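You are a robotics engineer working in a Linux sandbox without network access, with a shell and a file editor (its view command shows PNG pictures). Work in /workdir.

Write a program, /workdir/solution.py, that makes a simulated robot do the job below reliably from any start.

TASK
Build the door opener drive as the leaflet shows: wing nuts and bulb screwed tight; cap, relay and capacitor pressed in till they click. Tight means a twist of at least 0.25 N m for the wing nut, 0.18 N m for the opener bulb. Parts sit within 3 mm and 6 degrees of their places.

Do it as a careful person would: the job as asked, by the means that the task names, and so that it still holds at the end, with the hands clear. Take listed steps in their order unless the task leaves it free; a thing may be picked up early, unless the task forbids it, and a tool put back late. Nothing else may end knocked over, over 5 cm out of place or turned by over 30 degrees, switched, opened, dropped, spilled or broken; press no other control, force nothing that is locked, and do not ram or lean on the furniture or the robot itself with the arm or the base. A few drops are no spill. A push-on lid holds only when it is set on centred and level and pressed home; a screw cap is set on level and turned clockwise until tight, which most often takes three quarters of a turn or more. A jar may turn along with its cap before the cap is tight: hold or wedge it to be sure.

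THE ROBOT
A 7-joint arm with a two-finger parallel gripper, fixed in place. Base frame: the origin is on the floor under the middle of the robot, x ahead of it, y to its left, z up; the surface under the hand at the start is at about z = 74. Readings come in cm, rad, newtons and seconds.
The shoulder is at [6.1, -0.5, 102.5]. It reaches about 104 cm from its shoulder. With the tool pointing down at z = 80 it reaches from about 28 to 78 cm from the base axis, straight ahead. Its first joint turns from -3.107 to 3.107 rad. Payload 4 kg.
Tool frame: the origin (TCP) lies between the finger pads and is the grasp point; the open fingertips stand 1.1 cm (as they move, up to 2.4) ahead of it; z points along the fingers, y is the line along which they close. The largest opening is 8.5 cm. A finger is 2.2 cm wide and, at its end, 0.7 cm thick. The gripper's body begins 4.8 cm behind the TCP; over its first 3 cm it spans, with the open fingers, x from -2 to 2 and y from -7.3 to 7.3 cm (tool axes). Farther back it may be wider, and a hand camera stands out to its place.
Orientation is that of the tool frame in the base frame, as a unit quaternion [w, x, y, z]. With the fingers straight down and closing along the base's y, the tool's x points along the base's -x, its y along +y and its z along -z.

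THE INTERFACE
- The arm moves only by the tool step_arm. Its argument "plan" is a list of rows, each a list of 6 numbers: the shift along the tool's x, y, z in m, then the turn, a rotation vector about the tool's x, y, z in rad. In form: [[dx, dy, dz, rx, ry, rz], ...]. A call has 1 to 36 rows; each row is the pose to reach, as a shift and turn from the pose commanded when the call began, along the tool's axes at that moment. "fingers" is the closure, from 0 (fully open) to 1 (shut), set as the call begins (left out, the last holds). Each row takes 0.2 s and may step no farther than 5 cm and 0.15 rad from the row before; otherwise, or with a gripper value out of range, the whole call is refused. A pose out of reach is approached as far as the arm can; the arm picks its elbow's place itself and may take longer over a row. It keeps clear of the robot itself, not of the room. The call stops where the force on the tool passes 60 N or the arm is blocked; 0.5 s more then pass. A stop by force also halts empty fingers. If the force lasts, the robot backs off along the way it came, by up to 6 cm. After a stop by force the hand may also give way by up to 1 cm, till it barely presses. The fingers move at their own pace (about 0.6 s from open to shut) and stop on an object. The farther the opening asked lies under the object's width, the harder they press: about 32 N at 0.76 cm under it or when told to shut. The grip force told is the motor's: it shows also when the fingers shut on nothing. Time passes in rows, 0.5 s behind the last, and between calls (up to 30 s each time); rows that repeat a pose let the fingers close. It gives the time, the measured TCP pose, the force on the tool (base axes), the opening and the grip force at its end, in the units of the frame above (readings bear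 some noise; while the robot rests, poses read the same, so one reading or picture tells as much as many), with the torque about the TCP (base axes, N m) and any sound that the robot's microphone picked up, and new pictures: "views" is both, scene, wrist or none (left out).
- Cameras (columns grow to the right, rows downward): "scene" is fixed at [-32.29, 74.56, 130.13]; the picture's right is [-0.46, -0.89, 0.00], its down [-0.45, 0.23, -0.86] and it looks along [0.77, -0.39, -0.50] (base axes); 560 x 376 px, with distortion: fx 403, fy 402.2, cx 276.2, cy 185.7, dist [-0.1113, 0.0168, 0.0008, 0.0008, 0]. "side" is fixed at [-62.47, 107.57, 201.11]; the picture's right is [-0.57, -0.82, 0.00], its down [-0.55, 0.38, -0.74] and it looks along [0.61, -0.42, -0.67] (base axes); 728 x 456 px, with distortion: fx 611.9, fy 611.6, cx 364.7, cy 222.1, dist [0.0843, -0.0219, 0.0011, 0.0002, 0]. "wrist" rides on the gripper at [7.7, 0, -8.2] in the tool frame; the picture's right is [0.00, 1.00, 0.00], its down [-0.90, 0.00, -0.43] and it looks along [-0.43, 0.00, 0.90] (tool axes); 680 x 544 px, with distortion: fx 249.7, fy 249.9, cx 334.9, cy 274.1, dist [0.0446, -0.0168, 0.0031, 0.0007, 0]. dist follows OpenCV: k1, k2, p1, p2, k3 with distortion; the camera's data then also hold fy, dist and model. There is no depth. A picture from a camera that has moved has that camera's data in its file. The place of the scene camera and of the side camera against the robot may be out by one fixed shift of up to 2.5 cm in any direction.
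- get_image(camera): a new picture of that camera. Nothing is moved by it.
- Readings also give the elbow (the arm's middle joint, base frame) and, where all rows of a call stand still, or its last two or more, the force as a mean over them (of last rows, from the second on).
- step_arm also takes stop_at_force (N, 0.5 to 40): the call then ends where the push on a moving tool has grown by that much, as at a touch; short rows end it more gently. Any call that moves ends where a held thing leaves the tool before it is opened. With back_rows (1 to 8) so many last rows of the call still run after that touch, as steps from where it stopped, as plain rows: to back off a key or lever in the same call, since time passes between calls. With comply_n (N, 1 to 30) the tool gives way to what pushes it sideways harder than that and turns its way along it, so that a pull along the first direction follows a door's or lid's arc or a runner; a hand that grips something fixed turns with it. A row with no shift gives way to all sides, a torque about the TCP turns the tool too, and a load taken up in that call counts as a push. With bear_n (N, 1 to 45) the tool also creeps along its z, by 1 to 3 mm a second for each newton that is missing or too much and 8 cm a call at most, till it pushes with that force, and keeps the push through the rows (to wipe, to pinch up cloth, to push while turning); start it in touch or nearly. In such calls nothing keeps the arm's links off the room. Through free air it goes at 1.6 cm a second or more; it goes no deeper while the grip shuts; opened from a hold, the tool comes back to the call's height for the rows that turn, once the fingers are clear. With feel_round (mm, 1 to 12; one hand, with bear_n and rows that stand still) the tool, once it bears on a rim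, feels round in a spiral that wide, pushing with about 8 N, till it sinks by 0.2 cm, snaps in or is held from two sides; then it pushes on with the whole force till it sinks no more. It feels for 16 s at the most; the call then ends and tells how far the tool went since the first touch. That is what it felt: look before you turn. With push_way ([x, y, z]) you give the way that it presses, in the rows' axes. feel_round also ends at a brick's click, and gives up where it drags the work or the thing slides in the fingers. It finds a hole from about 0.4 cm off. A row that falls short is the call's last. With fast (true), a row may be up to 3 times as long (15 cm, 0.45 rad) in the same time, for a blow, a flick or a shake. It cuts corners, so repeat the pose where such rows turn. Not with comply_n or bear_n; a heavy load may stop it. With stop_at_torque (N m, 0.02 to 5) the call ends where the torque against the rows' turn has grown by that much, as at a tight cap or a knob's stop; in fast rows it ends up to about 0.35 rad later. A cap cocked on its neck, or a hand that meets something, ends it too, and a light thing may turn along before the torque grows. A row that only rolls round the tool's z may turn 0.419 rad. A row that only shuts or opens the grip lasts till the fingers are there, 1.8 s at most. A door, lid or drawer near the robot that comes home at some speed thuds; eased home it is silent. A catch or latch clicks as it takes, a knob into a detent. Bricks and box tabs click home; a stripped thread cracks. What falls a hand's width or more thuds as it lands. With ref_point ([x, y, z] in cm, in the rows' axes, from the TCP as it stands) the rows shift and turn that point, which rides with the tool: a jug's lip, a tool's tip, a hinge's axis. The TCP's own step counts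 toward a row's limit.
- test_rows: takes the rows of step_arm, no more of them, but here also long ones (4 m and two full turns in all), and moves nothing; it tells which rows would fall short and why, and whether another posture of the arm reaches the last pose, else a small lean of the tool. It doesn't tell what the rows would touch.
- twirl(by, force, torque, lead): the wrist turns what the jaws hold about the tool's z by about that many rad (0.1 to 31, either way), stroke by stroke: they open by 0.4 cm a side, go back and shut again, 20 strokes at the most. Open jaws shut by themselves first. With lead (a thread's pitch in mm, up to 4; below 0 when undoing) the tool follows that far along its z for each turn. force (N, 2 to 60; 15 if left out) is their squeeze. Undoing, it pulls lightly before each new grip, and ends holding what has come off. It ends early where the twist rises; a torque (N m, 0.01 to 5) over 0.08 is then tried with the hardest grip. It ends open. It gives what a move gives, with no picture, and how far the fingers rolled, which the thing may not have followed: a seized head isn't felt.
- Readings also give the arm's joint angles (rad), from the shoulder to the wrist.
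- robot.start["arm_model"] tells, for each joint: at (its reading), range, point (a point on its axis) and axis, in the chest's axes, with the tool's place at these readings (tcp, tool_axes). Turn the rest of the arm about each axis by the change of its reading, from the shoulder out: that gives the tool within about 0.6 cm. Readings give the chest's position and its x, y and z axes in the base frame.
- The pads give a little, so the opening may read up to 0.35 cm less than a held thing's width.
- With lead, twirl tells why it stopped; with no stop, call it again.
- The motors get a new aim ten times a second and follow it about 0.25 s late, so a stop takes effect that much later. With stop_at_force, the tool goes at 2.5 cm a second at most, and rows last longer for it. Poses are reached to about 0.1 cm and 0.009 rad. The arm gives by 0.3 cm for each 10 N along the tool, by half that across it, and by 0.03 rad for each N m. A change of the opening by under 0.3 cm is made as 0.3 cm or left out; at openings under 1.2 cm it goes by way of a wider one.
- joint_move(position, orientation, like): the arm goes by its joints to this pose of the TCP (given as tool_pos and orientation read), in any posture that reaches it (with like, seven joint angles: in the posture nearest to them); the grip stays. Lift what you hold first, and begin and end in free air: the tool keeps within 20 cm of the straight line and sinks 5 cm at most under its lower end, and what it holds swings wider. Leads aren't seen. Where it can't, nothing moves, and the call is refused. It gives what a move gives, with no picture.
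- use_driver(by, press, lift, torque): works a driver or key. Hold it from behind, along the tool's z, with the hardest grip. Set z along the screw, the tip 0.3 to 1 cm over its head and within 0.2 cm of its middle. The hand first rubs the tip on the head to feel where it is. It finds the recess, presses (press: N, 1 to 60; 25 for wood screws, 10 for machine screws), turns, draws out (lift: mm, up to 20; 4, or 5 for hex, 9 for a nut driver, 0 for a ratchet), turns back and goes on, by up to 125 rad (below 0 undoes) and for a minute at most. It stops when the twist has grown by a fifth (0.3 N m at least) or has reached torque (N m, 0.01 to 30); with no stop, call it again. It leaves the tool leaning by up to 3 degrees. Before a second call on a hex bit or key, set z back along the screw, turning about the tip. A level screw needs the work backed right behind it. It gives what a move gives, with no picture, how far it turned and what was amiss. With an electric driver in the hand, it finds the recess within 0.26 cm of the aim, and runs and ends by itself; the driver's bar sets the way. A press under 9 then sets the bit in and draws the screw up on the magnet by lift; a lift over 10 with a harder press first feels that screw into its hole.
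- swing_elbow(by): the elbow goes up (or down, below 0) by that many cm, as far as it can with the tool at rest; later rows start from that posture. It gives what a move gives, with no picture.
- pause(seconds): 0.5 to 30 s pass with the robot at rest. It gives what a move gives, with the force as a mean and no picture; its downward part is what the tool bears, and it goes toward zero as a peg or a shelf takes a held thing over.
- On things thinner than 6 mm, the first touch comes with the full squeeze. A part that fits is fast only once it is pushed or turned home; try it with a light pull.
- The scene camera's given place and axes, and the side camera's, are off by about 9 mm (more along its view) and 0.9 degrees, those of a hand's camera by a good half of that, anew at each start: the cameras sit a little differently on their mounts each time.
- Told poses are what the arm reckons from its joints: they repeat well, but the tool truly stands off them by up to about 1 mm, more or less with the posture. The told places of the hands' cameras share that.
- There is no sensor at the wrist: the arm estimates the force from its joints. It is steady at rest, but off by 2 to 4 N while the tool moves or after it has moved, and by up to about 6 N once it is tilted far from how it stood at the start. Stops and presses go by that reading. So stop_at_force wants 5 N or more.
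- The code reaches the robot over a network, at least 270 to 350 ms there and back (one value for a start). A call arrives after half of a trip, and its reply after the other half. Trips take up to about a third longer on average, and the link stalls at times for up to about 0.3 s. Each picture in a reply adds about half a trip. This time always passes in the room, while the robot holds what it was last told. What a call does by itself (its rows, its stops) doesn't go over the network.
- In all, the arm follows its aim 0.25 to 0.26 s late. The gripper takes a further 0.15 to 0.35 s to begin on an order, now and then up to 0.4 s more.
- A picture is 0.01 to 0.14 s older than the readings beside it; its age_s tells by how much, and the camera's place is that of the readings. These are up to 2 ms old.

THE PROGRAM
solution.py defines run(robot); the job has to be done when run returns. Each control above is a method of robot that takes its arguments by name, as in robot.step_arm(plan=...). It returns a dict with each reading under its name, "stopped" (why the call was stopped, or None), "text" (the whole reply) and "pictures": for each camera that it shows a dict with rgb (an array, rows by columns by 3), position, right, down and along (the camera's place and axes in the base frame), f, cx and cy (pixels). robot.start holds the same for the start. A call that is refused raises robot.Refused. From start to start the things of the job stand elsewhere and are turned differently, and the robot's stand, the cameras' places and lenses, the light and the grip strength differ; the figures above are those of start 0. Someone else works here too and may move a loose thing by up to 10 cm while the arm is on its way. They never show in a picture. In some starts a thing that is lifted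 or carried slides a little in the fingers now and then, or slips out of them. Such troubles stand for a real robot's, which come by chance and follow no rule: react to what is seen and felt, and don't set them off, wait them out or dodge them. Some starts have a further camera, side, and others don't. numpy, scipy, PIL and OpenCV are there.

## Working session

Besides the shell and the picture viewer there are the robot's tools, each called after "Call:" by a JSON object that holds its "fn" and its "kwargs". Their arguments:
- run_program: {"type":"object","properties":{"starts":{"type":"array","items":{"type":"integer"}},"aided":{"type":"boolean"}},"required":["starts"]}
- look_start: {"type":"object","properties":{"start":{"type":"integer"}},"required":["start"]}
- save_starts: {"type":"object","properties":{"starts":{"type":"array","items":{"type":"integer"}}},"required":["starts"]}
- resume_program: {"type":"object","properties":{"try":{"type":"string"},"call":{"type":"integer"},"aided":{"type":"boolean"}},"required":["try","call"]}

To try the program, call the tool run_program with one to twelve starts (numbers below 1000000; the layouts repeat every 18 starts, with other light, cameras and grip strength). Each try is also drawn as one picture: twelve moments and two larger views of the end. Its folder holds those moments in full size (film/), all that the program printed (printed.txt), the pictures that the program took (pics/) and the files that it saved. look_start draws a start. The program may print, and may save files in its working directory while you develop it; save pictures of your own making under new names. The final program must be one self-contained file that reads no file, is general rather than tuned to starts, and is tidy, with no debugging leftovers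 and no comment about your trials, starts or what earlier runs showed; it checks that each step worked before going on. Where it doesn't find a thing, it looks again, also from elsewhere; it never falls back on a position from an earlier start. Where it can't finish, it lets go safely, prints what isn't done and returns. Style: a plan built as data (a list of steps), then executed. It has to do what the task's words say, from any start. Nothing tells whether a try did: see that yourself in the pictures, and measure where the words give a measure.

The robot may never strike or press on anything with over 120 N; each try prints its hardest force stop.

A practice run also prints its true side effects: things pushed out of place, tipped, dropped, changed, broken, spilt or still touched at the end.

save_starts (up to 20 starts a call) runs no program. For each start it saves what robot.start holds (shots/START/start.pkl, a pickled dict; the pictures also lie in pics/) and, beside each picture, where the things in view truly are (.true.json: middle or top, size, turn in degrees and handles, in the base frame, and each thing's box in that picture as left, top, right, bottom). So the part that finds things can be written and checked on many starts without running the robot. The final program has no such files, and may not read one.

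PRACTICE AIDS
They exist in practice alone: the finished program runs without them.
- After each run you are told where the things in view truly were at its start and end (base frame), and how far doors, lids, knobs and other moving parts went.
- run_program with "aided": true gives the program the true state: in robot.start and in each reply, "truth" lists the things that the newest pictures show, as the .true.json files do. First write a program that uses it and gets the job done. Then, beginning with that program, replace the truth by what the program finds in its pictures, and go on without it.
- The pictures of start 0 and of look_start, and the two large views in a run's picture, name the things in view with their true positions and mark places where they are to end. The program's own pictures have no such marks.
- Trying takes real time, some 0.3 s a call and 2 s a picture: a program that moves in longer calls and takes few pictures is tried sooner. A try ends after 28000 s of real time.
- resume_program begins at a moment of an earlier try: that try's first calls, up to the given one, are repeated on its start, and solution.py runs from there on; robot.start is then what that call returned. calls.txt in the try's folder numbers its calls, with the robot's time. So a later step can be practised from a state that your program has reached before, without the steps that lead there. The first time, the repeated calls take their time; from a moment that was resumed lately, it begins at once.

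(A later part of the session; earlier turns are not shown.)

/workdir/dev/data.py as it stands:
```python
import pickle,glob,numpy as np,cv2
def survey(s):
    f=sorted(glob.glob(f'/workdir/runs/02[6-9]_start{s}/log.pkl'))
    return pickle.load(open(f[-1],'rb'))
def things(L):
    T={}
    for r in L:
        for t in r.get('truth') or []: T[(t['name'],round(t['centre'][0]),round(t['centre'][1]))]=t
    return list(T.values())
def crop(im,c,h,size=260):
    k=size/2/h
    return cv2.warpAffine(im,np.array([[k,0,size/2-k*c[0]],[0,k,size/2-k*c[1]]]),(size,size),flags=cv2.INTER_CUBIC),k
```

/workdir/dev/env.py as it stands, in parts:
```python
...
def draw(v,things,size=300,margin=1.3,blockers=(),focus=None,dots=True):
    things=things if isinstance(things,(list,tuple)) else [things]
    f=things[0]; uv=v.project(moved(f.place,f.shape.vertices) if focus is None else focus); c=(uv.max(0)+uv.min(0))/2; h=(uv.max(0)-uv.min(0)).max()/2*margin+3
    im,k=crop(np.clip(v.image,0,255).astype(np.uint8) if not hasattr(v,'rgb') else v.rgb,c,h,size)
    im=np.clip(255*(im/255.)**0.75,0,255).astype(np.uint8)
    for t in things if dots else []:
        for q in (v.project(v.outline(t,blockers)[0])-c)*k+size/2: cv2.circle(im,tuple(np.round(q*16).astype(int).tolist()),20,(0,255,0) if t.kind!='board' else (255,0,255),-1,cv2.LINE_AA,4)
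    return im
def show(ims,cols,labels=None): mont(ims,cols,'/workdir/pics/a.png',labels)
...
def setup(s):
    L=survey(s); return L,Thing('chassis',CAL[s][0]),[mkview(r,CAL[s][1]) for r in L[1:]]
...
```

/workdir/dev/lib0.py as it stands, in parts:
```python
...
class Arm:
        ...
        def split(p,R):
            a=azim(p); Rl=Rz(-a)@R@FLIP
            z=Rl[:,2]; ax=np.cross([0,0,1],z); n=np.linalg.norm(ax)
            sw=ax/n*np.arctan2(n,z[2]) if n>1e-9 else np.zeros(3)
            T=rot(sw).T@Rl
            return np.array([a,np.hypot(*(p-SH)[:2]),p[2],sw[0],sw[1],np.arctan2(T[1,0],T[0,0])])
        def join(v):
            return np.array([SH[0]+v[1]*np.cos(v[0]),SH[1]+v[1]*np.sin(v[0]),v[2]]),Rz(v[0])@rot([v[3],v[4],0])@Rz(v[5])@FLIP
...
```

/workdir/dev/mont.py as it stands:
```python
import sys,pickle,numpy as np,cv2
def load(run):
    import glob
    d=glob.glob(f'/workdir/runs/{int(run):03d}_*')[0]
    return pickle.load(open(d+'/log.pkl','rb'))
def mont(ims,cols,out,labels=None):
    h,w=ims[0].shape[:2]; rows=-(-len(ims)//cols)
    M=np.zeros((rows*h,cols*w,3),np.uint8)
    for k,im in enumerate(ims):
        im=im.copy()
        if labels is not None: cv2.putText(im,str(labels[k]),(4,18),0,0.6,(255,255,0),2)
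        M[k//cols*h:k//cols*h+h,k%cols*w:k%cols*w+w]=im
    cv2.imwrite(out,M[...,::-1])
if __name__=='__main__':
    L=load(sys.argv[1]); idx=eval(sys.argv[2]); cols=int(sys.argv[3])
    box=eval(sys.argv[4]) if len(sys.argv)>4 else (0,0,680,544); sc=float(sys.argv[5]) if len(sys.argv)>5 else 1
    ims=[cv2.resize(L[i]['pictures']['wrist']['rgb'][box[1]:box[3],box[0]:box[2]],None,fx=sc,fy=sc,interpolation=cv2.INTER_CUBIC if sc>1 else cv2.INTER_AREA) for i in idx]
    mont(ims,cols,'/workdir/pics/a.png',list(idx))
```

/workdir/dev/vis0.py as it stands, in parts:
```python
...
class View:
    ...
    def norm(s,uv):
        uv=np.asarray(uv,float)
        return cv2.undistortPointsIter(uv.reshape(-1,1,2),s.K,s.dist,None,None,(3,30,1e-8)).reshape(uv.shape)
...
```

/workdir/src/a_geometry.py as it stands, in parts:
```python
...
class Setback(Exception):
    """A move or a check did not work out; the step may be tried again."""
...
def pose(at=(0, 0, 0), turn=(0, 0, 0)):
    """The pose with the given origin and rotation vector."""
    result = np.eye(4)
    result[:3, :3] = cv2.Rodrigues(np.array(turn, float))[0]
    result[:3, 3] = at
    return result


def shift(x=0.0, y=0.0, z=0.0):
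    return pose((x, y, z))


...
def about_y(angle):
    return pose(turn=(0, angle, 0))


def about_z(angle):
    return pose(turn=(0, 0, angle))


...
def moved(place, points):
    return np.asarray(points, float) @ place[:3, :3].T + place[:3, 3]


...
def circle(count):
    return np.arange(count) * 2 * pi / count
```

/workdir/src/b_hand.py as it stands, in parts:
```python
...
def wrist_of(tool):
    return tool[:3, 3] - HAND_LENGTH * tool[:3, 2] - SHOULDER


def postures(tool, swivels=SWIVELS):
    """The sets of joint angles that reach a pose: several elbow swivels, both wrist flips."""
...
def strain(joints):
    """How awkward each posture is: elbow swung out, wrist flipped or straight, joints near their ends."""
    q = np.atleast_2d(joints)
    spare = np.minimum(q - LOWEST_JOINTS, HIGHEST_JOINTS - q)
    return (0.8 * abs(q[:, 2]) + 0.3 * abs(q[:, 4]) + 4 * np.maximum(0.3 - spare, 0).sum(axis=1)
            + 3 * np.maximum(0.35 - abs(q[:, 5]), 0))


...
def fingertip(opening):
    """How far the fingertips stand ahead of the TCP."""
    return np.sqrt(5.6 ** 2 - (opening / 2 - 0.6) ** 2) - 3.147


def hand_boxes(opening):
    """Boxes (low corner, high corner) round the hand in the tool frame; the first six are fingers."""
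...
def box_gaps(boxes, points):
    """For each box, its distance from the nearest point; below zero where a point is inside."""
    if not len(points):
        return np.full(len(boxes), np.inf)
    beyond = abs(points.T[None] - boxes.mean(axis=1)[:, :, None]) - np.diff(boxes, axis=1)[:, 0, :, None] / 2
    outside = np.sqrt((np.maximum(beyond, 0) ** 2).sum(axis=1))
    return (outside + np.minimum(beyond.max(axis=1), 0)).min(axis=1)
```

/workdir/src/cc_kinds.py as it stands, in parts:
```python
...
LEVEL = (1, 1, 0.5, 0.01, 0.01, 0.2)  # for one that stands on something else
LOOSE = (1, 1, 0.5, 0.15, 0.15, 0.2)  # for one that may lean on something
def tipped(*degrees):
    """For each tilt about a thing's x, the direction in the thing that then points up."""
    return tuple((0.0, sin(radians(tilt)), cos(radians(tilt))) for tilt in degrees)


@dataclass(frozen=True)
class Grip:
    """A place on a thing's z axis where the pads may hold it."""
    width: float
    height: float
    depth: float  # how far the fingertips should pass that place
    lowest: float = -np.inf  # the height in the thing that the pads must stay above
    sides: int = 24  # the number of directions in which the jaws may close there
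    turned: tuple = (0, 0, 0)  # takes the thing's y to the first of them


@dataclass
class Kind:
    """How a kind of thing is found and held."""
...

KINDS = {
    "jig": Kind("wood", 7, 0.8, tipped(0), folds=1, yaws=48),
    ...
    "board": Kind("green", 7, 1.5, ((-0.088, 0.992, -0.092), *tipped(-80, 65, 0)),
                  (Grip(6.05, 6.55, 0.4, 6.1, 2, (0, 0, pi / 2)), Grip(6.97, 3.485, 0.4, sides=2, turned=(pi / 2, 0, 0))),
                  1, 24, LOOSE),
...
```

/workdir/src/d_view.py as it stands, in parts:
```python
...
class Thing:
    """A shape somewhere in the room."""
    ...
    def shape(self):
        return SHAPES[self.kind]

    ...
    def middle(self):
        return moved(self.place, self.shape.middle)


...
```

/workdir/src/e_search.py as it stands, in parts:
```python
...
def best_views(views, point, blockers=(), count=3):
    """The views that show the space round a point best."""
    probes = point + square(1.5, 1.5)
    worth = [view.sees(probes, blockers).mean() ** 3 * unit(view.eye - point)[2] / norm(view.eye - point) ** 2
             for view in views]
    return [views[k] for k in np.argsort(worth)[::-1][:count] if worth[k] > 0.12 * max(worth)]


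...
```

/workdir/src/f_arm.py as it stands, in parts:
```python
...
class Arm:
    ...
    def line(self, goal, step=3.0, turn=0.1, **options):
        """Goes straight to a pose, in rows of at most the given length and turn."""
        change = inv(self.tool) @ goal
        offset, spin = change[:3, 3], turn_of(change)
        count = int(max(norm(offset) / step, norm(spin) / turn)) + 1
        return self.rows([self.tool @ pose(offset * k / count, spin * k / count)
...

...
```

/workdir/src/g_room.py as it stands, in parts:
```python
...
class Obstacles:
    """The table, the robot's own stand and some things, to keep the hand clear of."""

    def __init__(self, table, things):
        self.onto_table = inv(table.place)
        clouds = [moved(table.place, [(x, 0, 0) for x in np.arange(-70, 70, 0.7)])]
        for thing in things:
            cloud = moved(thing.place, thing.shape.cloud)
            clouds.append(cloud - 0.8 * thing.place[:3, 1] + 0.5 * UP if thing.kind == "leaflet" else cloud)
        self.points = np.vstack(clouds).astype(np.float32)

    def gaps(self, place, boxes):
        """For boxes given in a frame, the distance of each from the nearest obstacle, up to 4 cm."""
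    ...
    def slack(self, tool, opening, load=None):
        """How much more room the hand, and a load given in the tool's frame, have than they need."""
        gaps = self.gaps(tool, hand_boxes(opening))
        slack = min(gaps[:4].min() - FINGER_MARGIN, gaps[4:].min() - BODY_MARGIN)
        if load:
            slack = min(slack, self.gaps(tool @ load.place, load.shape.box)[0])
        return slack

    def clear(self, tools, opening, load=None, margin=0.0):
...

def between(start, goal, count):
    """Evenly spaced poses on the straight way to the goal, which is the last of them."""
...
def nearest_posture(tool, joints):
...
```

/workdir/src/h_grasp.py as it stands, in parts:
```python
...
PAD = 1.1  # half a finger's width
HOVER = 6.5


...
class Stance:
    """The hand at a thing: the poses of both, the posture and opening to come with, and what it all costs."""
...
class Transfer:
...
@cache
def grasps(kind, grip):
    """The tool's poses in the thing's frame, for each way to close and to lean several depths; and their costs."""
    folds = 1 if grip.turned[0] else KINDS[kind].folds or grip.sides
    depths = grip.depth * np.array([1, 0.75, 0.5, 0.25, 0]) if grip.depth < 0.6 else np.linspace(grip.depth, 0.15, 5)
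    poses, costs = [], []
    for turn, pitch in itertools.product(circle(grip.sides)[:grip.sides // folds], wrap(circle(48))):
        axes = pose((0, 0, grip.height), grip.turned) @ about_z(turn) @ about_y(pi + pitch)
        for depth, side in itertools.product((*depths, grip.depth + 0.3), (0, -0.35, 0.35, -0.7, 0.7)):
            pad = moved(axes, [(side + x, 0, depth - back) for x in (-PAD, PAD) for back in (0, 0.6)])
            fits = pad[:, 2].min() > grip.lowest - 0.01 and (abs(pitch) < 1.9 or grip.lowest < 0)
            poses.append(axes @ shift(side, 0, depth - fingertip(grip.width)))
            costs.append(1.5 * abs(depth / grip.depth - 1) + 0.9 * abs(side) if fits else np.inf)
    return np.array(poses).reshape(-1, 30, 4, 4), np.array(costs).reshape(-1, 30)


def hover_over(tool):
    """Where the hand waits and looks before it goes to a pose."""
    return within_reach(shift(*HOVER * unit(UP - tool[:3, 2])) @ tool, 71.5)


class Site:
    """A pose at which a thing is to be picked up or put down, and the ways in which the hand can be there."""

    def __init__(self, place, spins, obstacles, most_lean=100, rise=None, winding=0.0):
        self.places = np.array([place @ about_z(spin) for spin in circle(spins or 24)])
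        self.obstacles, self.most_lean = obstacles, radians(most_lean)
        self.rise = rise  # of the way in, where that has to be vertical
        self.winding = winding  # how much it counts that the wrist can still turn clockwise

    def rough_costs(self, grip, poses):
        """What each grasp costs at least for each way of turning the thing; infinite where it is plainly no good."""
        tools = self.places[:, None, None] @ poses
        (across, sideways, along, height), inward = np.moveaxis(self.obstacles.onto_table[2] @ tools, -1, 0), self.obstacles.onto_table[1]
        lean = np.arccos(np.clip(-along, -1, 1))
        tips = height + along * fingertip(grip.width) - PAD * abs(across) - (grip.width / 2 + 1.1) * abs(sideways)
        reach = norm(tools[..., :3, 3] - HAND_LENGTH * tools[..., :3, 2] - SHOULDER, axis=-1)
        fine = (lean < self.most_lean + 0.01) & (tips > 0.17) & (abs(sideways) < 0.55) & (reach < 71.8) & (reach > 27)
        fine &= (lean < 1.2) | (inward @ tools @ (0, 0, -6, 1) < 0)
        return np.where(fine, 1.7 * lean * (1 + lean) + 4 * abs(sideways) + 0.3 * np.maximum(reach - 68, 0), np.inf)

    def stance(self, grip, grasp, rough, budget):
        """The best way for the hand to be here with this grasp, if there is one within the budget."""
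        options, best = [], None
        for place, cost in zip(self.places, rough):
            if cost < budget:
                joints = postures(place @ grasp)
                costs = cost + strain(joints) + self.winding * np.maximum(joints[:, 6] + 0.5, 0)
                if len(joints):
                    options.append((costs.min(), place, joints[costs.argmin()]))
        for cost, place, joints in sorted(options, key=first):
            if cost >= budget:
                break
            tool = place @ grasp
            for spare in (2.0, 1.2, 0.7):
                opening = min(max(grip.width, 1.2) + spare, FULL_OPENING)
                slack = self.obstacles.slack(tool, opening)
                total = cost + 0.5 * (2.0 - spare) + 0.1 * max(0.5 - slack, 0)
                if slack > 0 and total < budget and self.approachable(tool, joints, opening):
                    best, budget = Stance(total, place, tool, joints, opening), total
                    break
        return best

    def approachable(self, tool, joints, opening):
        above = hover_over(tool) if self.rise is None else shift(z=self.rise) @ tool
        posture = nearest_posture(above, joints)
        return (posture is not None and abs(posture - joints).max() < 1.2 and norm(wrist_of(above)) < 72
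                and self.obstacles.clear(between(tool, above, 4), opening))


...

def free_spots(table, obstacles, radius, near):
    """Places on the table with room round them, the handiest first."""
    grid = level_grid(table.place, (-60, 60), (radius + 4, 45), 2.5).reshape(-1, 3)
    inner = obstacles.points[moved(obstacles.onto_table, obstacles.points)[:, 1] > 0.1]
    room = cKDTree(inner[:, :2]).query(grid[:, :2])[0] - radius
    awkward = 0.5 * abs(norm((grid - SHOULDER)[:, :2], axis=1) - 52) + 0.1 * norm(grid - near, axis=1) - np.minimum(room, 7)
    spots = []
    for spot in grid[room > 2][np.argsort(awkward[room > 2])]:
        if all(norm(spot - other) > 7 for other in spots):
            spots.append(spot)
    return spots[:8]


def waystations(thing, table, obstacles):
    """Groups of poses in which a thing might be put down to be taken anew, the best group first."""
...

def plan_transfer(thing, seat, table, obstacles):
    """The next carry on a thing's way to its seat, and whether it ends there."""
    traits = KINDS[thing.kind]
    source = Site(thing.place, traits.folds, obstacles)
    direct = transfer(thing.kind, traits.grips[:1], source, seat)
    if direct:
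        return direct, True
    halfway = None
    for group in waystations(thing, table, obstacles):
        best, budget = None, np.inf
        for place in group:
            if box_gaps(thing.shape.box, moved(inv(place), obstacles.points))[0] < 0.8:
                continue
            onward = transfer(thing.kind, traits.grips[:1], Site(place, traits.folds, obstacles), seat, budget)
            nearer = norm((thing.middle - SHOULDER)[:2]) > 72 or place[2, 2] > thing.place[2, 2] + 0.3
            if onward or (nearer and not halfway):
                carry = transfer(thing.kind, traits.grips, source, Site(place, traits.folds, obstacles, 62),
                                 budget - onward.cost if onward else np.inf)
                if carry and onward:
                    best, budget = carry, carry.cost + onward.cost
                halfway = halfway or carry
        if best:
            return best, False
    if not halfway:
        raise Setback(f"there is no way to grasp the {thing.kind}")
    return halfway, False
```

```bash
cd /workdir; cat >> /tmp/b.py <<'E'
    place=grp[4]; S=Site(place,1,ob); r=S.rough_costs(g[0],poses); rs=seat.rough_costs(g[0],poses)
    print(inv(tb.place)@place)
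    for way in (0,1,47,48,49,95):
        for fit in range(30):
            if np.isfinite(r[0,way,fit]+costs[way,fit]):
                tool=place@poses[way,fit]; J=postures(tool)
                print(way,fit,(inv(tb.place)@tool)[:3,3],(inv(tb.place)@tool)[:3,0],len(J),ob.gaps(tool,hand_boxes(8.0)).round(2), [S.approachable(tool,j,8.0) for j in J][:3], bool(seat.stance(g[0],poses[way,fit],rs[:,way,fit],99)))
E
python /tmp/b.py "[5]" | tail -n +29
```

```text
[60.   8.7] 1.9 [] False True
[[  0.996   0.088   0.    -39.964]
 [  0.008  -0.092  -0.996   8.733]
 [ -0.088   0.992  -0.092   1.519]
 [  0.      0.      0.      1.   ]]
0 3 [-39.902   0.652   1.473] [-0.088  0.092 -0.992] 0 [ 0.67 -0.1   0.67 -0.1   1.92  1.83  3.75  3.68  3.89  2.4   0.5   4.    4.  ] [] True
0 8 [-39.902   0.552   1.464] [-0.088  0.092 -0.992] 0 [ 0.66 -0.01  0.66 -0.    2.02  1.93  3.85  3.78  3.99  2.4   0.5   4.    4.  ] [] True
0 13 [-39.902   0.453   1.455] [-0.088  0.092 -0.992] 0 [ 0.65 -0.07  0.65  0.1   2.12  2.03  3.95  3.88  4.    2.4   0.5   4.    4.  ] [] True
48 4 [-39.902   0.652   1.473] [ 0.088 -0.092  0.992] 0 [-0.1   0.67 -0.1   0.67  1.83  1.92  3.68  3.75  3.89  2.4   0.5   4.    4.  ] [] True
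48 9 [-39.902   0.552   1.464] [ 0.088 -0.092  0.992] 0 [-0.01  0.66 -0.    0.66  1.93  2.02  3.78  3.85  3.99  2.4   0.5   4.    4.  ] [] True
48 14 [-39.902   0.453   1.455] [ 0.088 -0.092  0.992] 0 [-0.07  0.65  0.1   0.65  2.03  2.12  3.88  3.95  4.    2.4   0.5   4.    4.  ] [] True
```

```bash
cd /workdir; python - <<'E'
import re
p='src/cc_kinds.py'; s=open(p).read()
s=s.replace("""    turned: tuple = (0, 0, 0)  # takes the thing's y to the first of them
""","""    turned: tuple = (0, 0, 0)  # takes the thing's y to the first of them
    slide: float = 0.7  # how far the pads' middles may be off the place
""")
s=s.replace("Grip(6.05, 6.55, 0.4, 6.1, 2, (0, 0, pi / 2))","Grip(6.05, 6.55, 0.4, 6.1, 2, (0, 0, pi / 2), 1.05)")
open(p,'w').write(s)
p='src/h_grasp.py'; s=open(p).read()
s=s.replace("(0, -0.35, 0.35, -0.7, 0.7))","grip.slide * np.array([0, -0.5, 0.5, -1, 1]))")
open(p,'w').write(s)
E
python /tmp/b.py "[5]" | head -32 | cut -c1-100; time python /tmp/p.py "STARTS"
```

```text
5 up [-0.099  0.99  -0.101] low 74.04942352643656
seat feasible ways [ 0  1  2 46 47 48 49 50 94 95]
source ways [12 13 14 82 83 84]
source ways [24 25 26 27 28 29 30 31 32 33 63 64 65 66 67 68 69 70 71 72]
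[-60.    8.7] 1.9 [ 0  1 12 13 14 48 82 83 84 95] False True
[-55.    8.7] 1.9 [ 0  1 12 13 14 48 82 83 84 95] False True
[-50.    8.7] 1.9 [ 0  1 12 13 14 48 82 83 84 95] False True
[-45.    8.7] 1.9 [ 0  1 12 13 14 48 82 83 84 95] False True
[-40.    8.7] 1.9 [ 0  1 12 13 14 48 82 83 84 95] False True
[-35.    8.7] 1.9 [ 0  1 12 13 14 48 82 83 84 95] False True
[-30.    8.7] 1.9 [ 0  1 12 13 14 48 82 83 84 95] False True
[-25.    8.7] 1.9 [ 0  1 12 13 14 48 82 83 84 95] False True
[-20.    8.7] 1.9 [ 0  1 12 13 14 48 82 83 84 95] False True
[-15.    8.7] 1.9 [ 0 12 13 14 48 82 83 84] False True
[-10.    8.7] 1.9 [ 0 12 13 14 48 82 83 84] False True
[-5.   8.7] 1.9 [ 0 12 13 14 48 82 83 84] False True
[0.  8.7] 1.9 [ 0 12 13 14 48 82 83 84] False True
[5.  8.7] 1.9 [ 0  1 12 13 14 48 82 83 84 95] False True
[10.   8.7] 1.9 [ 0  1 12 13 14 48 82 83 84 95] False True
[15.   8.7] 1.9 [ 0  1 12 13 14 48 82 83 84 95] False True
[20.   8.7] 1.9 [ 0  1 12 13 14 48 82 83 84 95] True True
[25.   8.7] 0.7 [ 0  1 12 13 14 48 82 83 84 95] True True
[30.   8.7] -0.8 [ 0  1 12 13 14 48 82 83 84 95] True True
[35.   8.7] -0.7 [ 0  1 12 13 14 48 82 83 84 95] True True
[40.   8.7] 1.9 [ 0  1 12 13 14 48 82 83 84 95] True True
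[45.   8.7] 1.9 [ 0  1 12 13 14 48 82 83 84 95] True True
[50.   8.7] 1.9 [ 0  1 12 13 14 48 82 83 84 95] True True
[55.   8.7] 1.9 [ 0  1 12 48 84 95] True True
[60.   8.7] 1.9 [ 1 95] True True
[[  0.996   0.088   0.    -39.964]
 [  0.008  -0.092  -0.996   8.733]
 [ -0.088   0.992  -0.092   1.519]
0 sprocket(83)[30>30 c3.8][0>0 c0.0]1s board(80)[25>26 c5.0][96>0 c9.3]1s bulb(43)[35>45 c4.5]0s capacitor(39)[54>38 c8.1]0s
1 bridge(79)[23>23 c2.6]0s board(62)[6>8 c1.2][96>0 c9.3]1s bulb(50)[35>45 c4.7]0s capacitor(64)[0>0 c0.0][60>30 c5.4]3s
2 sprocket(81)[30>30 c4.2][0>0 c0.0]1s board(63) FAIL2s bulb(36)[42>38 c4.5]0s capacitor(42)[60>30 c5.7]0s
3 cap(76)[8>7 c2.6]0s board(71)[7>7 c1.3][96>0 c9.3]1s bulb(40)[35>45 c4.3]0s capacitor(84)[38>7 c3.1][60>30 c5.4]8s
4 board(58)[6>6 c1.2][96>0 c9.3]0s bulb(47)[35>45 c5.1]0s capacitor(69)[0>0 c0.5][60>30 c5.4]3s
5 board(68)[6>6 c1.2][95>0 c9.3]0s bulb(84)[32>32 c3.6][35>45 c4.7]2s capacitor(56)[52>38 c5.3]0s
6 nut(84)[30>30 c3.5][0>0 c0.0]0s board(72)[7>7 c1.8][96>0 c9.3]0s bulb(55)[42>37 c4.5]0s capacitor(40)[0>0 c0.0][60>30 c5.4]2s
7 spacer(77)[15>15 c2.1]0s nut(73)[8>7 c1.5][0>0 c0.0]0s board(56)[7>6 c1.3][96>0 c9.3]0s bulb(84)[31>10 c4.6][35>45 c4.4]1s capacitor(48)[60>30 c5.4]0s
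8 nut(77)[15>15 c1.9][0>0 c0.1]0s bearing(77)[15>15 c2.5]0s board(56)[6>6 c1.2][96>0 c9.3]1s bulb(38)[42>38 c4.2]0s capacitor(55)[33>60 c9.6][0>0 c0.0]0s
9 bearing(83)[22>22 c2.8][0>0 c0.5]0s board(84) FAIL4s bulb(64)[3>3 c0.6][42>38 c4.4]1s capacitor(39)[60>30 c5.6]0s
10 gear(82)[22>22 c3.2][0>0 c0.1]1s board(71)[6>7 c1.8]0s bulb(74)[12>4 c1.6][42>38 c4.4]1s capacitor(39)[45>45 c6.0]0s
11 bearing(73)[8>7 c1.7]0s board(64)[5>6 c1.0][96>0 c9.3]1s bulb(73)[17>18 c1.5][35>45 c4.5]1s capacitor(51)[30>60 c5.4][0>0 c0.0]0s relay(85)[38>38 c4.5][7>7 c0.5]1s
13 bearing(81)[23>22 c2.1][0>0 c0.5]0s board(65)[6>6 c1.2][96>0 c9.4]0s bulb(69)[35>45 c4.6]0s capacitor(47)[45>45 c6.1]0s
14 board(77) FAIL5s bulb(81)[33>32 c3.4][35>45 c4.4]1s capacitor(60)[45>45 c5.4]0s
15 bridge(74)[15>15 c1.8]0s board(73)[13>18 c2.4][96>0 c9.3]1s bulb(70)[35>45 c6.5]0s capacitor(55)[45>45 c5.7]0s
17 gear(84)[30>30 c4.2][0>0 c0.5]1s nut(71)[0>0 c1.5]0s board(61)[12>11 c2.0][96>0 c9.3]1s bulb(66)[43>45 c10.7]0s capacitor(79)[22>7 c1.2][60>30 c5.4]3s
real	1m10.579s
user	1m9.773s
sys	0m0.669s
```

```bash
cd /workdir; cat > /tmp/b2.py <<'E'
exec(open('/workdir/dev/env.py').read())
F=pickle.load(open('/workdir/dev/found.pkl','rb')); ims=[]
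for s in eval(sys.argv[1]):
    T=[Thing(*f) for f in F[s]]; tb=T.pop(); ch=T[0]
    for st in PLAN:
        th=[t for t in T if t.kind==st.kind and not hasattr(t,'done')][0]; T.remove(th)
        if st.kind=='board': break
        t=Thing(th.kind,ch.place@shift(*st.spot,st.home)); t.done=1; T.append(t)
    ob=Obstacles(tb,T); z=st.set_down
    print(s,'up',th.place[2,:3],'low',moved(th.place,th.shape.vertices)[:,2].min(), 'mid',th.middle,'zaxis',th.place[:3,2])
    for gi in KINDS['board'].grips:
        poses,costs=grasps('board',gi); S=Site(th.place,1,ob)
        r=S.rough_costs(gi,poses); ok=np.argwhere(np.isfinite(r[0]+costs)); print('source ways',sorted(set(ok[:,0].tolist())))
        res=[]
        for way,fit in ok:
            tool=th.place@poses[way,fit]; J=postures(tool); op=gi.width+0.7
            res.append((ob.slack(tool,op),way,fit,len(J),any(S.approachable(tool,j,op) for j in J[:2])))
        print([(round(float(a),2),int(b),int(c),d,e) for a,b,c,d,e in sorted(res,reverse=True)[:6]])
    L,c,V=setup(s)
    for v in best_views(V,th.middle)[:2]: ims.append(draw(v,[th]+[t for t in T if t.kind=='jig'],330,2.2))
show(ims,4)
E
python /tmp/b2.py "[2,9,14,1]"
```

```text
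2 up [-0.02   0.879  0.477] low 73.8350994060712 mid [ 36.724 -54.648  75.722] zaxis [-0.54   0.694  0.477]
source ways [0, 1, 2, 3, 4, 5, 6, 7, 8, 9, 10, 11, 47, 48, 49, 85, 86, 87, 88, 89, 90, 91, 92, 93, 94, 95]
[(-0.08, 49, 24, 11, True), (-0.08, 85, 23, 10, True), (-0.08, 11, 24, 9, True), (-0.09, 48, 24, 12, True), (-0.09, 86, 23, 12, True), (-0.09, 10, 24, 11, True)]
source ways []
[]
9 up [-0.094  0.992 -0.084] low 74.04854966694582 mid [81.293 36.288 74.834] zaxis [ 0.974 -0.21  -0.084]
source ways []
[]
source ways []
[]
14 up [-0.026  1.     0.007] low 73.94956581858239 mid [80.944 18.965 74.868] zaxis [-0.884 -0.467  0.007]
source ways [3, 7, 8, 9, 10, 11, 85, 86, 87, 88, 89, 93]
[(0.44, 11, 24, 11, True), (0.44, 85, 23, 11, True), (0.34, 11, 19, 11, True), (0.34, 85, 18, 11, True), (0.24, 85, 13, 11, True), (0.24, 11, 14, 11, True)]
source ways []
[]
1 up [ 0.032  0.995 -0.096] low 73.9630059201509 mid [ 33.745 -55.205  74.995] zaxis [-0.853 -0.512 -0.096]
source ways [10, 11, 12, 13, 14, 82, 83, 84, 85, 86]
[(-0.28, 83, 23, 13, False), (-0.28, 82, 23, 14, False), (-0.28, 82, 18, 14, False), (-0.28, 13, 24, 13, False), (-0.28, 14, 24, 14, False), (-0.28, 14, 19, 14, False)]
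source ways [22, 23, 24, 25, 26, 27, 28, 29, 30, 31, 32, 64, 65, 66, 67, 68, 69, 70, 71, 72, 73, 74]
[(1.12, 73, 24, 12, True), (1.12, 23, 23, 12, True), (1.11, 72, 24, 12, True), (1.11, 24, 23, 12, True), (1.07, 72, 22, 12, True), (1.07, 24, 21, 12, True)]
```

View /workdir/pics/a.png

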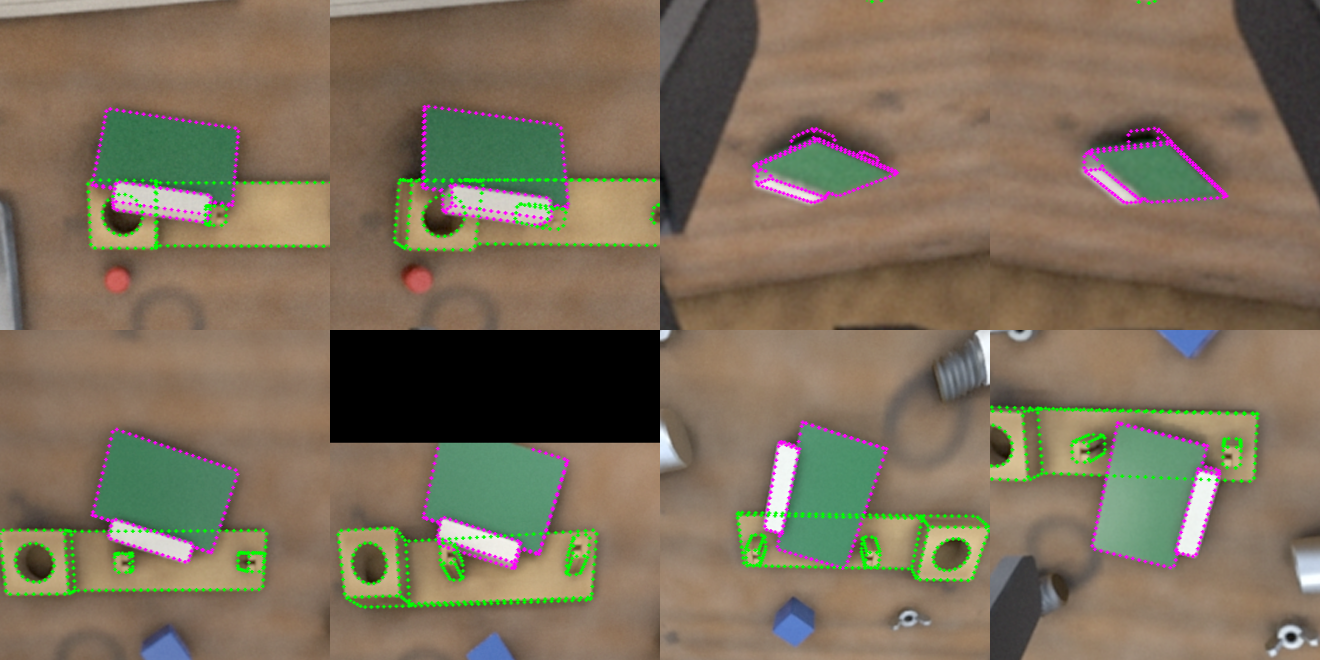

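```bash
cd /workdir; python - <<'E'
p='src/cc_kinds.py'; s=open(p).read()
a=s.index('@dataclass(frozen=True)\nclass Grip'); b=s.index('@dataclass\nclass Kind')
s=s[:a]+'''@dataclass(frozen=True)
class Grip:
    """A place on a thing's z axis where the pads may hold it."""
    width: float
    height: float
    depth: float  # how far the fingertips should pass that place
    sides: int = 24  # the number of directions in which the jaws may close there
    turned: tuple = (0, 0, 0)  # takes the thing's y to the first of them
    slide: float = 0.7  # how far the pads' middles may be off the place


'''+s[b:]
a=s.index('KINDS = {')
s=s[:a]+'''ACROSS, ENDWISE = (0, 0, pi / 2), (pi / 2, 0, 0)

KINDS = {
    "jig": Kind("wood", 7, 0.8, tipped(0), folds=1, yaws=48),
    "stand": Kind("wood", 5, 4.5, tipped(0), folds=4),
    "shaft": Kind("steel", 3, 1.0, tipped(90), (Grip(1.2, 9.6, 1.1, 6),), 6, 48),
    "bridge": Kind("steel", 5, 1.3, tipped(0), (Grip(3.56, 0.4, 0.75, 2),), 2, 48, LEVEL),
    "board": Kind("green", 7, 1.5, ((-0.088, 0.992, -0.092), *tipped(-80, 65, 0)),
                  (Grip(6.05, 6.55, 0.4, 2, ACROSS, 1.05), Grip(6.97, 3.485, 0.4, 2, ENDWISE)), 1, 24, LOOSE),
    "gear": Kind("white", 6, 2.0, tipped(0, 90, 180), (Grip(2.58, 2.75, 0.55), Grip(6.3, 1.0, 0.7)), 6, 36),
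    "bulb": Kind("white", 4.5, 2.6, tipped(80), (Grip(4.5, 6.1, 1.1), Grip(4.5, 6.1, 1.1, 2, (0.4, 0, 0)))),
    "capacitor": Kind("yellow", 3, 2.6, tipped(90, 0, 180), (Grip(3.4, 4.5, 1.1), Grip(6.15, 3.1, 0.9, 2, ENDWISE))),
    "relay": Kind("blue", 3, 2.4, tipped(0), (Grip(2.78, 2.1, 0.8, 4),), 4),
    "cap": Kind("red", 2, 1.3, tipped(0, 90, 180), (Grip(1.76, 1.0, 0.55),)),
    "bearing": Kind("bronze", 2.7, 1.8, tipped(0, 72, 180), (Grip(2.72, 1.75, 0.36), Grip(2.72, 1.6, 0.7))),
    "sprocket": Kind("black", 3.5, 0.8, tipped(0, 128, 180), (Grip(2.4, 1.2, 0.5), Grip(4.0, 0.25, 0.5)), 3, 36),
    "spacer": Kind("black", 2.2, 1.0, tipped(0, 90), (Grip(2.2, 0.75, 0.53),)),
    "nut": Kind("steel", 2.2, 1.0, tipped(0, 108),
                (Grip(0.39, 1.55, 0.45, 2), Grip(3.7, 1.5, 0.7, 2, ACROSS), Grip(1.78, 0.5, 0.3, 2)), 2),
}
'''
open(p,'w').write(s)

p='src/h_grasp.py'; s=open(p).read()
a=s.index('@cache\ndef grasps'); b=s.index('def hover_over')
s=s[:a]+'''@cache
def grasps(kind, grip):
    """The tool's poses in the thing's frame and their costs: for each way to close and lean, several depths and sides."""
    folds = 1 if grip.turned[0] else KINDS[kind].folds or grip.sides
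    depths = [*np.linspace(grip.depth, 0 if grip.depth < 0.6 else 0.15, 5), grip.depth + 0.3]
    fingers, body = np.split(hand_boxes(grip.width), [4])
    fingers[0::2, 1, 1], fingers[1::2, 0, 1] = 9, -9
    poses, costs = [], []
    for turn, pitch in itertools.product(circle(grip.sides)[:grip.sides // folds], circle(48)):
        axes = pose((0, 0, grip.height), grip.turned) @ about_z(turn) @ about_y(pi + pitch)
        cloud = moved(inv(axes), SHAPES[kind].cloud)
        jutting = cloud[abs(cloud[:, 1]) > grip.width / 2 + 0.12]
        for depth, side in itertools.product(depths, grip.slide * np.array([0, -0.5, 0.5, -1, 1])):
            offset = np.array([side, 0, depth - fingertip(grip.width)])
            fits = box_gaps(fingers + offset, jutting).min() > 0.17 and box_gaps(body[:5] + offset, cloud[::3]).min() > 0
            poses.append(axes @ shift(*offset))
            costs.append(1.5 * abs(depth / grip.depth - 1) + 0.9 * abs(side) if fits else np.inf)
    return np.array(poses).reshape(-1, 4, 4), np.array(costs)


'''+s[b:]
a=s.index('class Site'); b=s.index('def free_spots')
s=s[:a]+'''class Site:
    """A pose at which a thing is to be picked up or put down, and the ways in which the hand can be there."""

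    def __init__(self, kind, place, obstacles, most_lean=100, rise=None, screwed=False):
        spins = 24 if screwed else KINDS[kind].folds or 24
        self.places = np.array([place @ about_z(spin) for spin in circle(spins)])
        self.kind, self.obstacles, self.most_lean = kind, obstacles, radians(most_lean)
        self.rise = rise  # of the way in, where that has to be vertical
        self.screwed = screwed  # whether the wrist should have room to turn clockwise
        self.rough_costs, self.stance = cache(self.rough_costs), cache(self.stance)

    def rough_costs(self, grip):
        """What each grasp costs at least, for each way of turning the thing; infinite where it is plainly no good."""
        tools = self.places[:, None] @ grasps(self.kind, grip)[0]
        across, sideways, along, height = np.moveaxis(self.obstacles.onto_table[2] @ tools, -1, 0)
        lean = np.arccos(np.clip(-along, -1, 1))
        tips = height + along * fingertip(grip.width) - PAD * abs(across) - (grip.width / 2 + 1.1) * abs(sideways)
        reach = norm(tools[..., :3, 3] - HAND_LENGTH * tools[..., :3, 2] - SHOULDER, axis=-1)
        fine = (lean < self.most_lean + 0.01) & (tips > 0.17) & (abs(sideways) < 0.55) & (reach < 71.8) & (reach > 27)
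        fine &= (lean < 1.2) | (self.obstacles.onto_table[1] @ tools @ (0, 0, -6, 1) < 0)
        return np.where(fine, 1.7 * lean * (1 + lean) + 4 * abs(sideways) + 0.3 * np.maximum(reach - 68, 0), np.inf)

    def stance(self, grip, index):
        """The best way for the hand to be here with one of the grip's grasps, or None."""
        grasp, rough, best = grasps(self.kind, grip)[0][index], self.rough_costs(grip)[:, index], None
        for spin in np.argsort(rough)[:np.isfinite(rough).sum()]:
            tool = self.places[spin] @ grasp
            joints = postures(tool)
            costs = rough[spin] + strain(joints) + 0.3 * self.screwed * np.maximum(0.5 - joints[:, 6], 0)
            for spare in (2.0, 1.2, 0.7) if len(joints) else ():
                cost, opening = costs.min() + 0.5 * (2.0 - spare), min(max(grip.width, 1.2) + spare, FULL_OPENING)
                if best and cost >= best.cost:
                    break
                if self.approachable(tool, joints[costs.argmin()], opening):
                    best = Stance(cost, self.places[spin], tool, joints[costs.argmin()], opening)
        return best

    def approachable(self, tool, joints, opening):
        above = hover_over(tool) if self.rise is None else shift(z=self.rise) @ tool
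        if norm(wrist_of(above)) > 72 or not self.obstacles.clear([tool, *between(tool, above, 4)], opening):
            return False
        posture = nearest_posture(above, joints)
        return posture is not None and abs(posture - joints).max() < 1.2


def transfer(grips, source, target, budget=np.inf):
    """The best way to carry a thing from one site to another in a single grasp, or None."""
    best = None
    for grip in grips:
        poses, costs = grasps(source.kind, grip)
        puts = target.rough_costs(grip).min(axis=0)
        bounds = costs + source.rough_costs(grip).min(axis=0) + puts
        for index in np.argsort(bounds):
            if bounds[index] >= budget:
                break
            pick = source.stance(grip, index)
            put = pick and costs[index] + pick.cost + puts[index] < budget and target.stance(grip, index)
            if put and costs[index] + pick.cost + put.cost < budget:
                best = Transfer(grip, poses[index], pick, put, costs[index] + pick.cost + put.cost)
                budget = best.cost - 0.1
    return best


'''+s[b:]
a=s.index('def plan_transfer')
s=s[:a]+'''def plan_transfer(thing, seat, table, obstacles, fussy):
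    """The next carry on a thing's way to its seat, and whether it ends there."""
    grips, source = KINDS[thing.kind].grips, Site(thing.kind, thing.place, obstacles)
    direct = transfer(grips[:1], source, seat)
    if direct and (direct.cost < 7 or not fussy):
        return direct, True
    halfway = None
    for group in waystations(thing, table, obstacles):
        best, budget = None, direct.cost + 3 if direct else np.inf
        for place in group:
            if box_gaps(thing.shape.box, moved(inv(place), obstacles.points))[0] < 0.8:
                continue
            onward = transfer(grips[:1], Site(thing.kind, place, obstacles), seat, budget)
            nearer = norm((thing.middle - SHOULDER)[:2]) > 72 or place[2, 2] > thing.place[2, 2] + 0.3
            if onward or (nearer and not halfway and not direct):
                station = Site(thing.kind, shift(z=LET_FALL) @ place, obstacles, 62)
                carry = transfer(grips, source, station, budget - onward.cost if onward else np.inf)
                if carry and onward:
                    best, budget = carry, carry.cost + onward.cost - 0.1
                halfway = halfway or carry
        if best:
            return best, False
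    if direct or halfway:
        return direct or halfway, bool(direct)
    raise Setback(f"there is no way to grasp the {thing.kind}")
'''
s=s.replace("HOVER = 6.5\n","HOVER = 6.5  # how far off the hand waits before it goes to a thing\nLET_FALL = 0.15  # how far over the table a thing may be let go\n")
open(p,'w').write(s)

p='src/g_room.py'; s=open(p).read()
s=s.replace('''    def __init__(self, table, things):
        self.onto_table = inv(table.place)
''','''    def __init__(self, table, things, leeway=0.0):
        self.onto_table = inv(table.place)
        self.leeway = leeway  # how far the hand may brush against them
''').replace("        return slack\n","        return slack + self.leeway\n")
open(p,'w').write(s)
E
cat > /tmp/p.py <<'E'
exec(open('/workdir/dev/env.py').read())
F=pickle.load(open('/workdir/dev/found.pkl','rb'))
for s in eval(sys.argv[1]):
    T=[Thing(*f) for f in F[s]]; tb=T.pop(); ch=T[0]; line=[]
    for st in PLAN:
        th=[t for t in T if t.kind==st.kind and not hasattr(t,'done')][0]; T.remove(th)
        if th.kind=='cap': th.place=shift(*th.middle[:2],ch.place[2,3])
        sc=isinstance(st.fastening,Screw); z=st.set_down
        txt=''; t0=time.time(); r=norm((th.middle-SHOULDER)[:2])
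        for k in range(4):
            for lw in (0,0.25,0.5):
                ob=Obstacles(tb,T,lw)
                seat=Site(st.kind,ch.place@shift(*st.spot,z),ob,st.lean,st.entry-z+2.5,sc)
                try: tr,direct=plan_transfer(th,seat,tb,ob,k==0); break
                except Setback: txt+='!'
            else: txt+=' FAIL'; break
            ln=lambda t:round(np.degrees(np.arccos(np.clip(-t.tool[2,2],-1,1))))
            txt+=f'[{ln(tr.pick)}>{ln(tr.put)} c{tr.cost:.1f}]'
            th=Thing(th.kind,shift(z=-LET_FALL)@tr.put.place)
            if direct: break
        th=Thing(th.kind,ch.place@shift(*st.spot,st.home)); th.done=1; T.append(th)
        if txt.count('[')!=1 or '!' in txt or tr.cost>1.5: line.append(f'{st.kind}({r:.0f}){txt}{time.time()-t0:.0f}s')
    print(s,' '.join(line),flush=True)
E
python /tmp/p.py "STARTS[::2]" > /tmp/o1 & python /tmp/p.py "STARTS[1::2]" > /tmp/o2; wait; cat /tmp/o1 /tmp/o2
```

```text
0 sprocket(83)[22>22 c3.9][0>0 c0.1]2s board(80)[25>26 c5.0][88>8 c8.6]1s bulb(43)[42>38 c4.5]1s capacitor(39)[30>60 c6.8][0>0 c0.0]2s
2 sprocket(81)[22>22 c4.1][0>0 c0.0]1s board(63)[47>15 c4.6]0s bulb(36)[42>38 c4.5]0s capacitor(42)[60>30 c5.6]1s
4 board(58)[6>6 c1.2][88>7 c8.6]0s bulb(47)[42>37 c5.2]1s capacitor(69)[8>7 c0.6][60>30 c5.4]2s
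6 nut(84)[30>30 c3.5][0>0 c0.0]0s board(72)[7>7 c1.8][88>8 c8.6]1s bulb(55)[42>37 c4.5]0s capacitor(40)[0>0 c0.0][60>30 c5.3]2s
8 nut(77)[15>15 c1.9][0>0 c0.1]0s board(56)[6>6 c1.2][81>15 c8.1]0s bulb(38)[42>37 c4.3]0s capacitor(55)[33>60 c9.6][0>0 c0.0]0s
10 gear(82)[22>22 c3.3][0>0 c0.0]1s bulb(74)[15>3 c1.7][42>37 c4.4]2s capacitor(39)[45>45 c6.0]1s
13 bearing(81)[23>22 c2.1][0>0 c0.5]0s board(65)[6>6 c1.2][81>15 c8.1]1s bulb(69)[43>38 c4.6]1s capacitor(47)[45>45 c6.1]1s
15 bridge(74)[15>15 c1.8]0s board(73)[13>18 c2.2][88>8 c8.6]1s bulb(70)[35>45 c6.5]0s capacitor(55)[60>30 c5.6]1s
1 bridge(79)[23>23 c2.6]0s board(62)[6>8 c1.2][88>8 c8.8]2s bulb(50)[35>45 c4.6]0s capacitor(64)[0>0 c0.0][60>30 c5.5]3s
3 cap(76)[8>7 c2.5]0s board(71)[7>7 c1.3][88>8 c8.6]0s bulb(40)[42>37 c4.3]0s capacitor(84)[38>7 c3.0][60>30 c5.4]6s
5 board(68)[6>6 c1.2][88>8 c8.6]0s bulb(84)[32>33 c3.6][35>45 c4.8]3s capacitor(56)[52>38 c5.3]0s
7 spacer(77)[15>15 c2.0]0s nut(73)[8>8 c1.5][0>0 c0.0]0s board(56)[7>6 c1.3][88>8 c8.6]0s bulb(84)[30>3 c4.8][42>37 c4.4]2s capacitor(48)[60>30 c5.4]0s
9 bearing(83)[22>22 c2.7][0>0 c0.5]0s board(84)[48>47 c8.4][81>15 c8.1]0s bulb(64)[3>3 c0.6][42>37 c4.4]4s capacitor(39)[60>30 c5.5]0s
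11 board(64)[5>6 c1.0][88>8 c8.6]1s bulb(73)[17>18 c1.6][35>45 c4.3]2s capacitor(51)[30>60 c5.3][0>0 c0.0]0s relay(85)[38>38 c4.5][0>0 c0.3]1s
14 board(77)[15>21 c3.1][88>7 c8.6]1s bulb(81)[33>32 c3.4][35>45 c4.4]1s capacitor(60)[45>45 c5.4]0s
17 gear(84)[30>30 c4.3][0>0 c0.5]1s nut(71)[0>0 c1.5]0s board(61)[5>5 c2.0][88>8 c8.6]0s bulb(66)[2>3 c0.2][35>45 c4.4]1s capacitor(79)[22>7 c1.2][60>30 c5.4]4s
```

```bash
cd /workdir; cat dev/collect.py | head -70; cat dev/rec.py; grep -n "def " dev/lib0.py; wc -l dev/t*.py
```

```text
for f in ('src/a_geometry','src/b_hand','src/f_arm','dev/rec'): exec(open(f'/workdir/{f}.py').read())
CH={0:(44.5,37.5),1:(55,-27),2:(48.1,-26.9),3:(48.1,34),4:(41,41),5:(48.1,34),6:(41,41),7:(41,41),8:(41,34),9:(37.5,41),10:(41,41),11:(44.5,37.5),12:(41,34),13:(34,41),14:(48.1,34),15:(37.5,44),16:(37.5,37.5),17:(41,41)}
def run(robot):
    import os
    s=int(os.getcwd().split('start')[-1])%18
    robot=Rec(robot); a=Arm(robot)
    C=pose((*CH[s],74),(0,0,radians(-135 if s in (1,2) else -45))); yaw=yaw_of(C)
    p=robot.start['pictures']['wrist']; cam=frame(p['position'],p['along'],p['down']); M=inv(a.tool)@cam
    def look(target,eye,sides):
        target,eye=moved(C,target),moved(C,eye)
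        for k in range(20):
            opts=[]
            for side in sides:
                T=frame(eye,target-eye,-heading(yaw+radians(side)))@about_x(-0.35)@inv(M)
                if norm(wrist_of(T))<70.5:
                    for q in postures(T): opts.append((strain(q)[0]+0.15*abs(q-a.joints).sum(),q))
            if opts: break
            eye[:2]-=2*unit((eye-SHOULDER)[:2])
        q=min(opts,key=lambda o:o[0])[1]
        P=tool_poses(a.joints+(q-a.joints)*np.linspace(0,1,20)[:,None])
        a.swing(q); a.rows([a.tool],views='wrist')
        if 0: print(len(robot.log)-1,k,a.reading['clock'],'minz',P[:,2,3].min().round(1),a.tool[:3,3],q.round(2),(a.joints-q).round(2),(a.tool[:3,3]-tool_poses(q)[0][:3,3]).round(2))
    look((0,-3,0),(0,-3,40),(-90,90))
    look((30,-10,0),(26,-12,36),(-90,90))
    look((34,6,0),(34,4,36),(-90,90))
    look((0,0,0),(10,-2,27),(0,))
    look((0,0,0),(0,3,27),(90,))
    look((0,0,0),(-10,-2,27),(180,))
    look((0,0,0),(0,-14,25),(-90,))
    look((-26,-10,0),(-22,-12,36),(-90,90))
    look((-32,6,0),(-32,4,36),(-90,90))
    T={(t['name'],round(t['centre'][0]),round(t['centre'][1])):t for r in robot.log for t in r['truth']}
    P=sorted([moved(inv(C),t['centre']).tolist() for t in T.values() if not any(k in t['name'] for k in ('chassis','leaflet'))])
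    for i,p in enumerate(P):
        if abs(p[0])>55 or p[1]>22: continue
        up=p[1]>8 or i%2 or norm(moved(C,p)[:2])>72
        try: look((p[0],p[1],1),(p[0]+3*(i%3-1),p[1]-(3 if up else 7),26),(90,) if up else (-90,))
        except Setback as e: print(e)
    robot.dump(); print(robot.n,robot.t)
import pickle,time
class Rec:
    """wraps the robot: keeps every reading that has a picture"""
    def __init__(s,robot):
        s.r=robot; s.start=robot.start; s.Refused=robot.Refused; s.log=[robot.start]; s.n=0; s.t=0
    def __getattr__(s,name):
        f=getattr(s.r,name)
        def call(**kw):
            t=time.time()
            try: out=f(**kw)
            except s.Refused as e:
                print('      REFUSED',name,str(e)[:160]); raise
            s.t+=time.time()-t; s.n+=1
            if out.get('pictures'): s.log.append(out)
            return out
        return call
    def dump(s): pickle.dump(s.log,open('log.pkl','wb'))
4:def quat_R(q):
6:def R_quat(R):
8:def rot(v): return Rot.from_rotvec(v).as_matrix()
9:def Rz(a): return rot([0,0,a])
10:def Ry(a): return rot([0,a,0])
11:def Rx(a): return rot([a,0,0])
14:def azim(p): return np.arctan2(p[1]-SH[1],p[0]-SH[0])
15:def wrap(a): return (a+np.pi)%(2*np.pi)-np.pi
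16:def hand(phi,lean=0.0,toward=0.0):
19:def lean_for(p,maxd=70):
26:    def __init__(s,robot):
28:    def sync(s):
30:    def send(s,poses,**kw):
42:    def go(s,p,R=None,step=4.0,turn=0.12,hold=0,**kw):
48:    def polar(s,p,R,**kw):
51:        def split(p,R):
57:        def join(v):
66:    def brief(s,tag=''):
69:    def dump(s):
72:def tip(w): return 1.1+np.sqrt(5.6**2-(w/2-0.6)**2)-np.sqrt(5.6**2-3.65**2)
74:    def __init__(s,robot,C=(48.083,33.941),yaw=-45):
76:    def ch(s,x,y,z): return s.C+s.A@np.array([x,y,z])
77:    def truth(s,name,near=None):
81:    def snap(s,tag='',name=None,views='wrist'):
84:    def grip(s,w,n=4):
86:    def extra(s):
89:    def up(s,z): s.go([s.p[0],s.p[1],z])
90:    def over(s,p,R,z=97):
93:    def pick(s,xy,ztip,phi,w,gap=1.6,name=None):
98:    def lower(s,z,step=0.15,f=8):
101:    def call(s,name,**kw):
103:    def feel(s,n=10,w=4):
105:    def put(a,name,ztip,w,zseat,phi=None,zentry=None,xy=(-1.55,-1.9),zrel=None,clear=97,release=True):
119:    def __init__(s,start):
123:    def fk(s,q):
128:    def guess(s,p,R):
137:def jmove(a,p,R):
141:def over(s,p,R,z=97):
145:def roll(a,ang,dz=0,per=0.3,**kw):
149:def grip(s,w,n=1): s.send([(s.p,s.R)]*n,fingers=float(np.clip(1-w/8.5,0,1)))
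151:def pull_in(p,R,d=71.0):
155:def up(s,z): s.go(pull_in([s.p[0],s.p[1],z],s.R))
156:def over(s,p,R,z=93):
160:def guess(s,p,R):
171:def grasp(s,p,R,w,name,gap=1.6,z=93):
177:def press(a,name,f=30,deep=1.5,way=None):
181:def jmove(a,p,R,depth=0):
  15 dev/t1.py
  10 dev/t10.py
  14 dev/t2.py
  17 dev/t3.py
  26 dev/t4.py
  15 dev/t5.py
  20 dev/t6.py
  12 dev/t7.py
   7 dev/t8.py
   8 dev/t9.py
   7 dev/truth.py
 151 total
```

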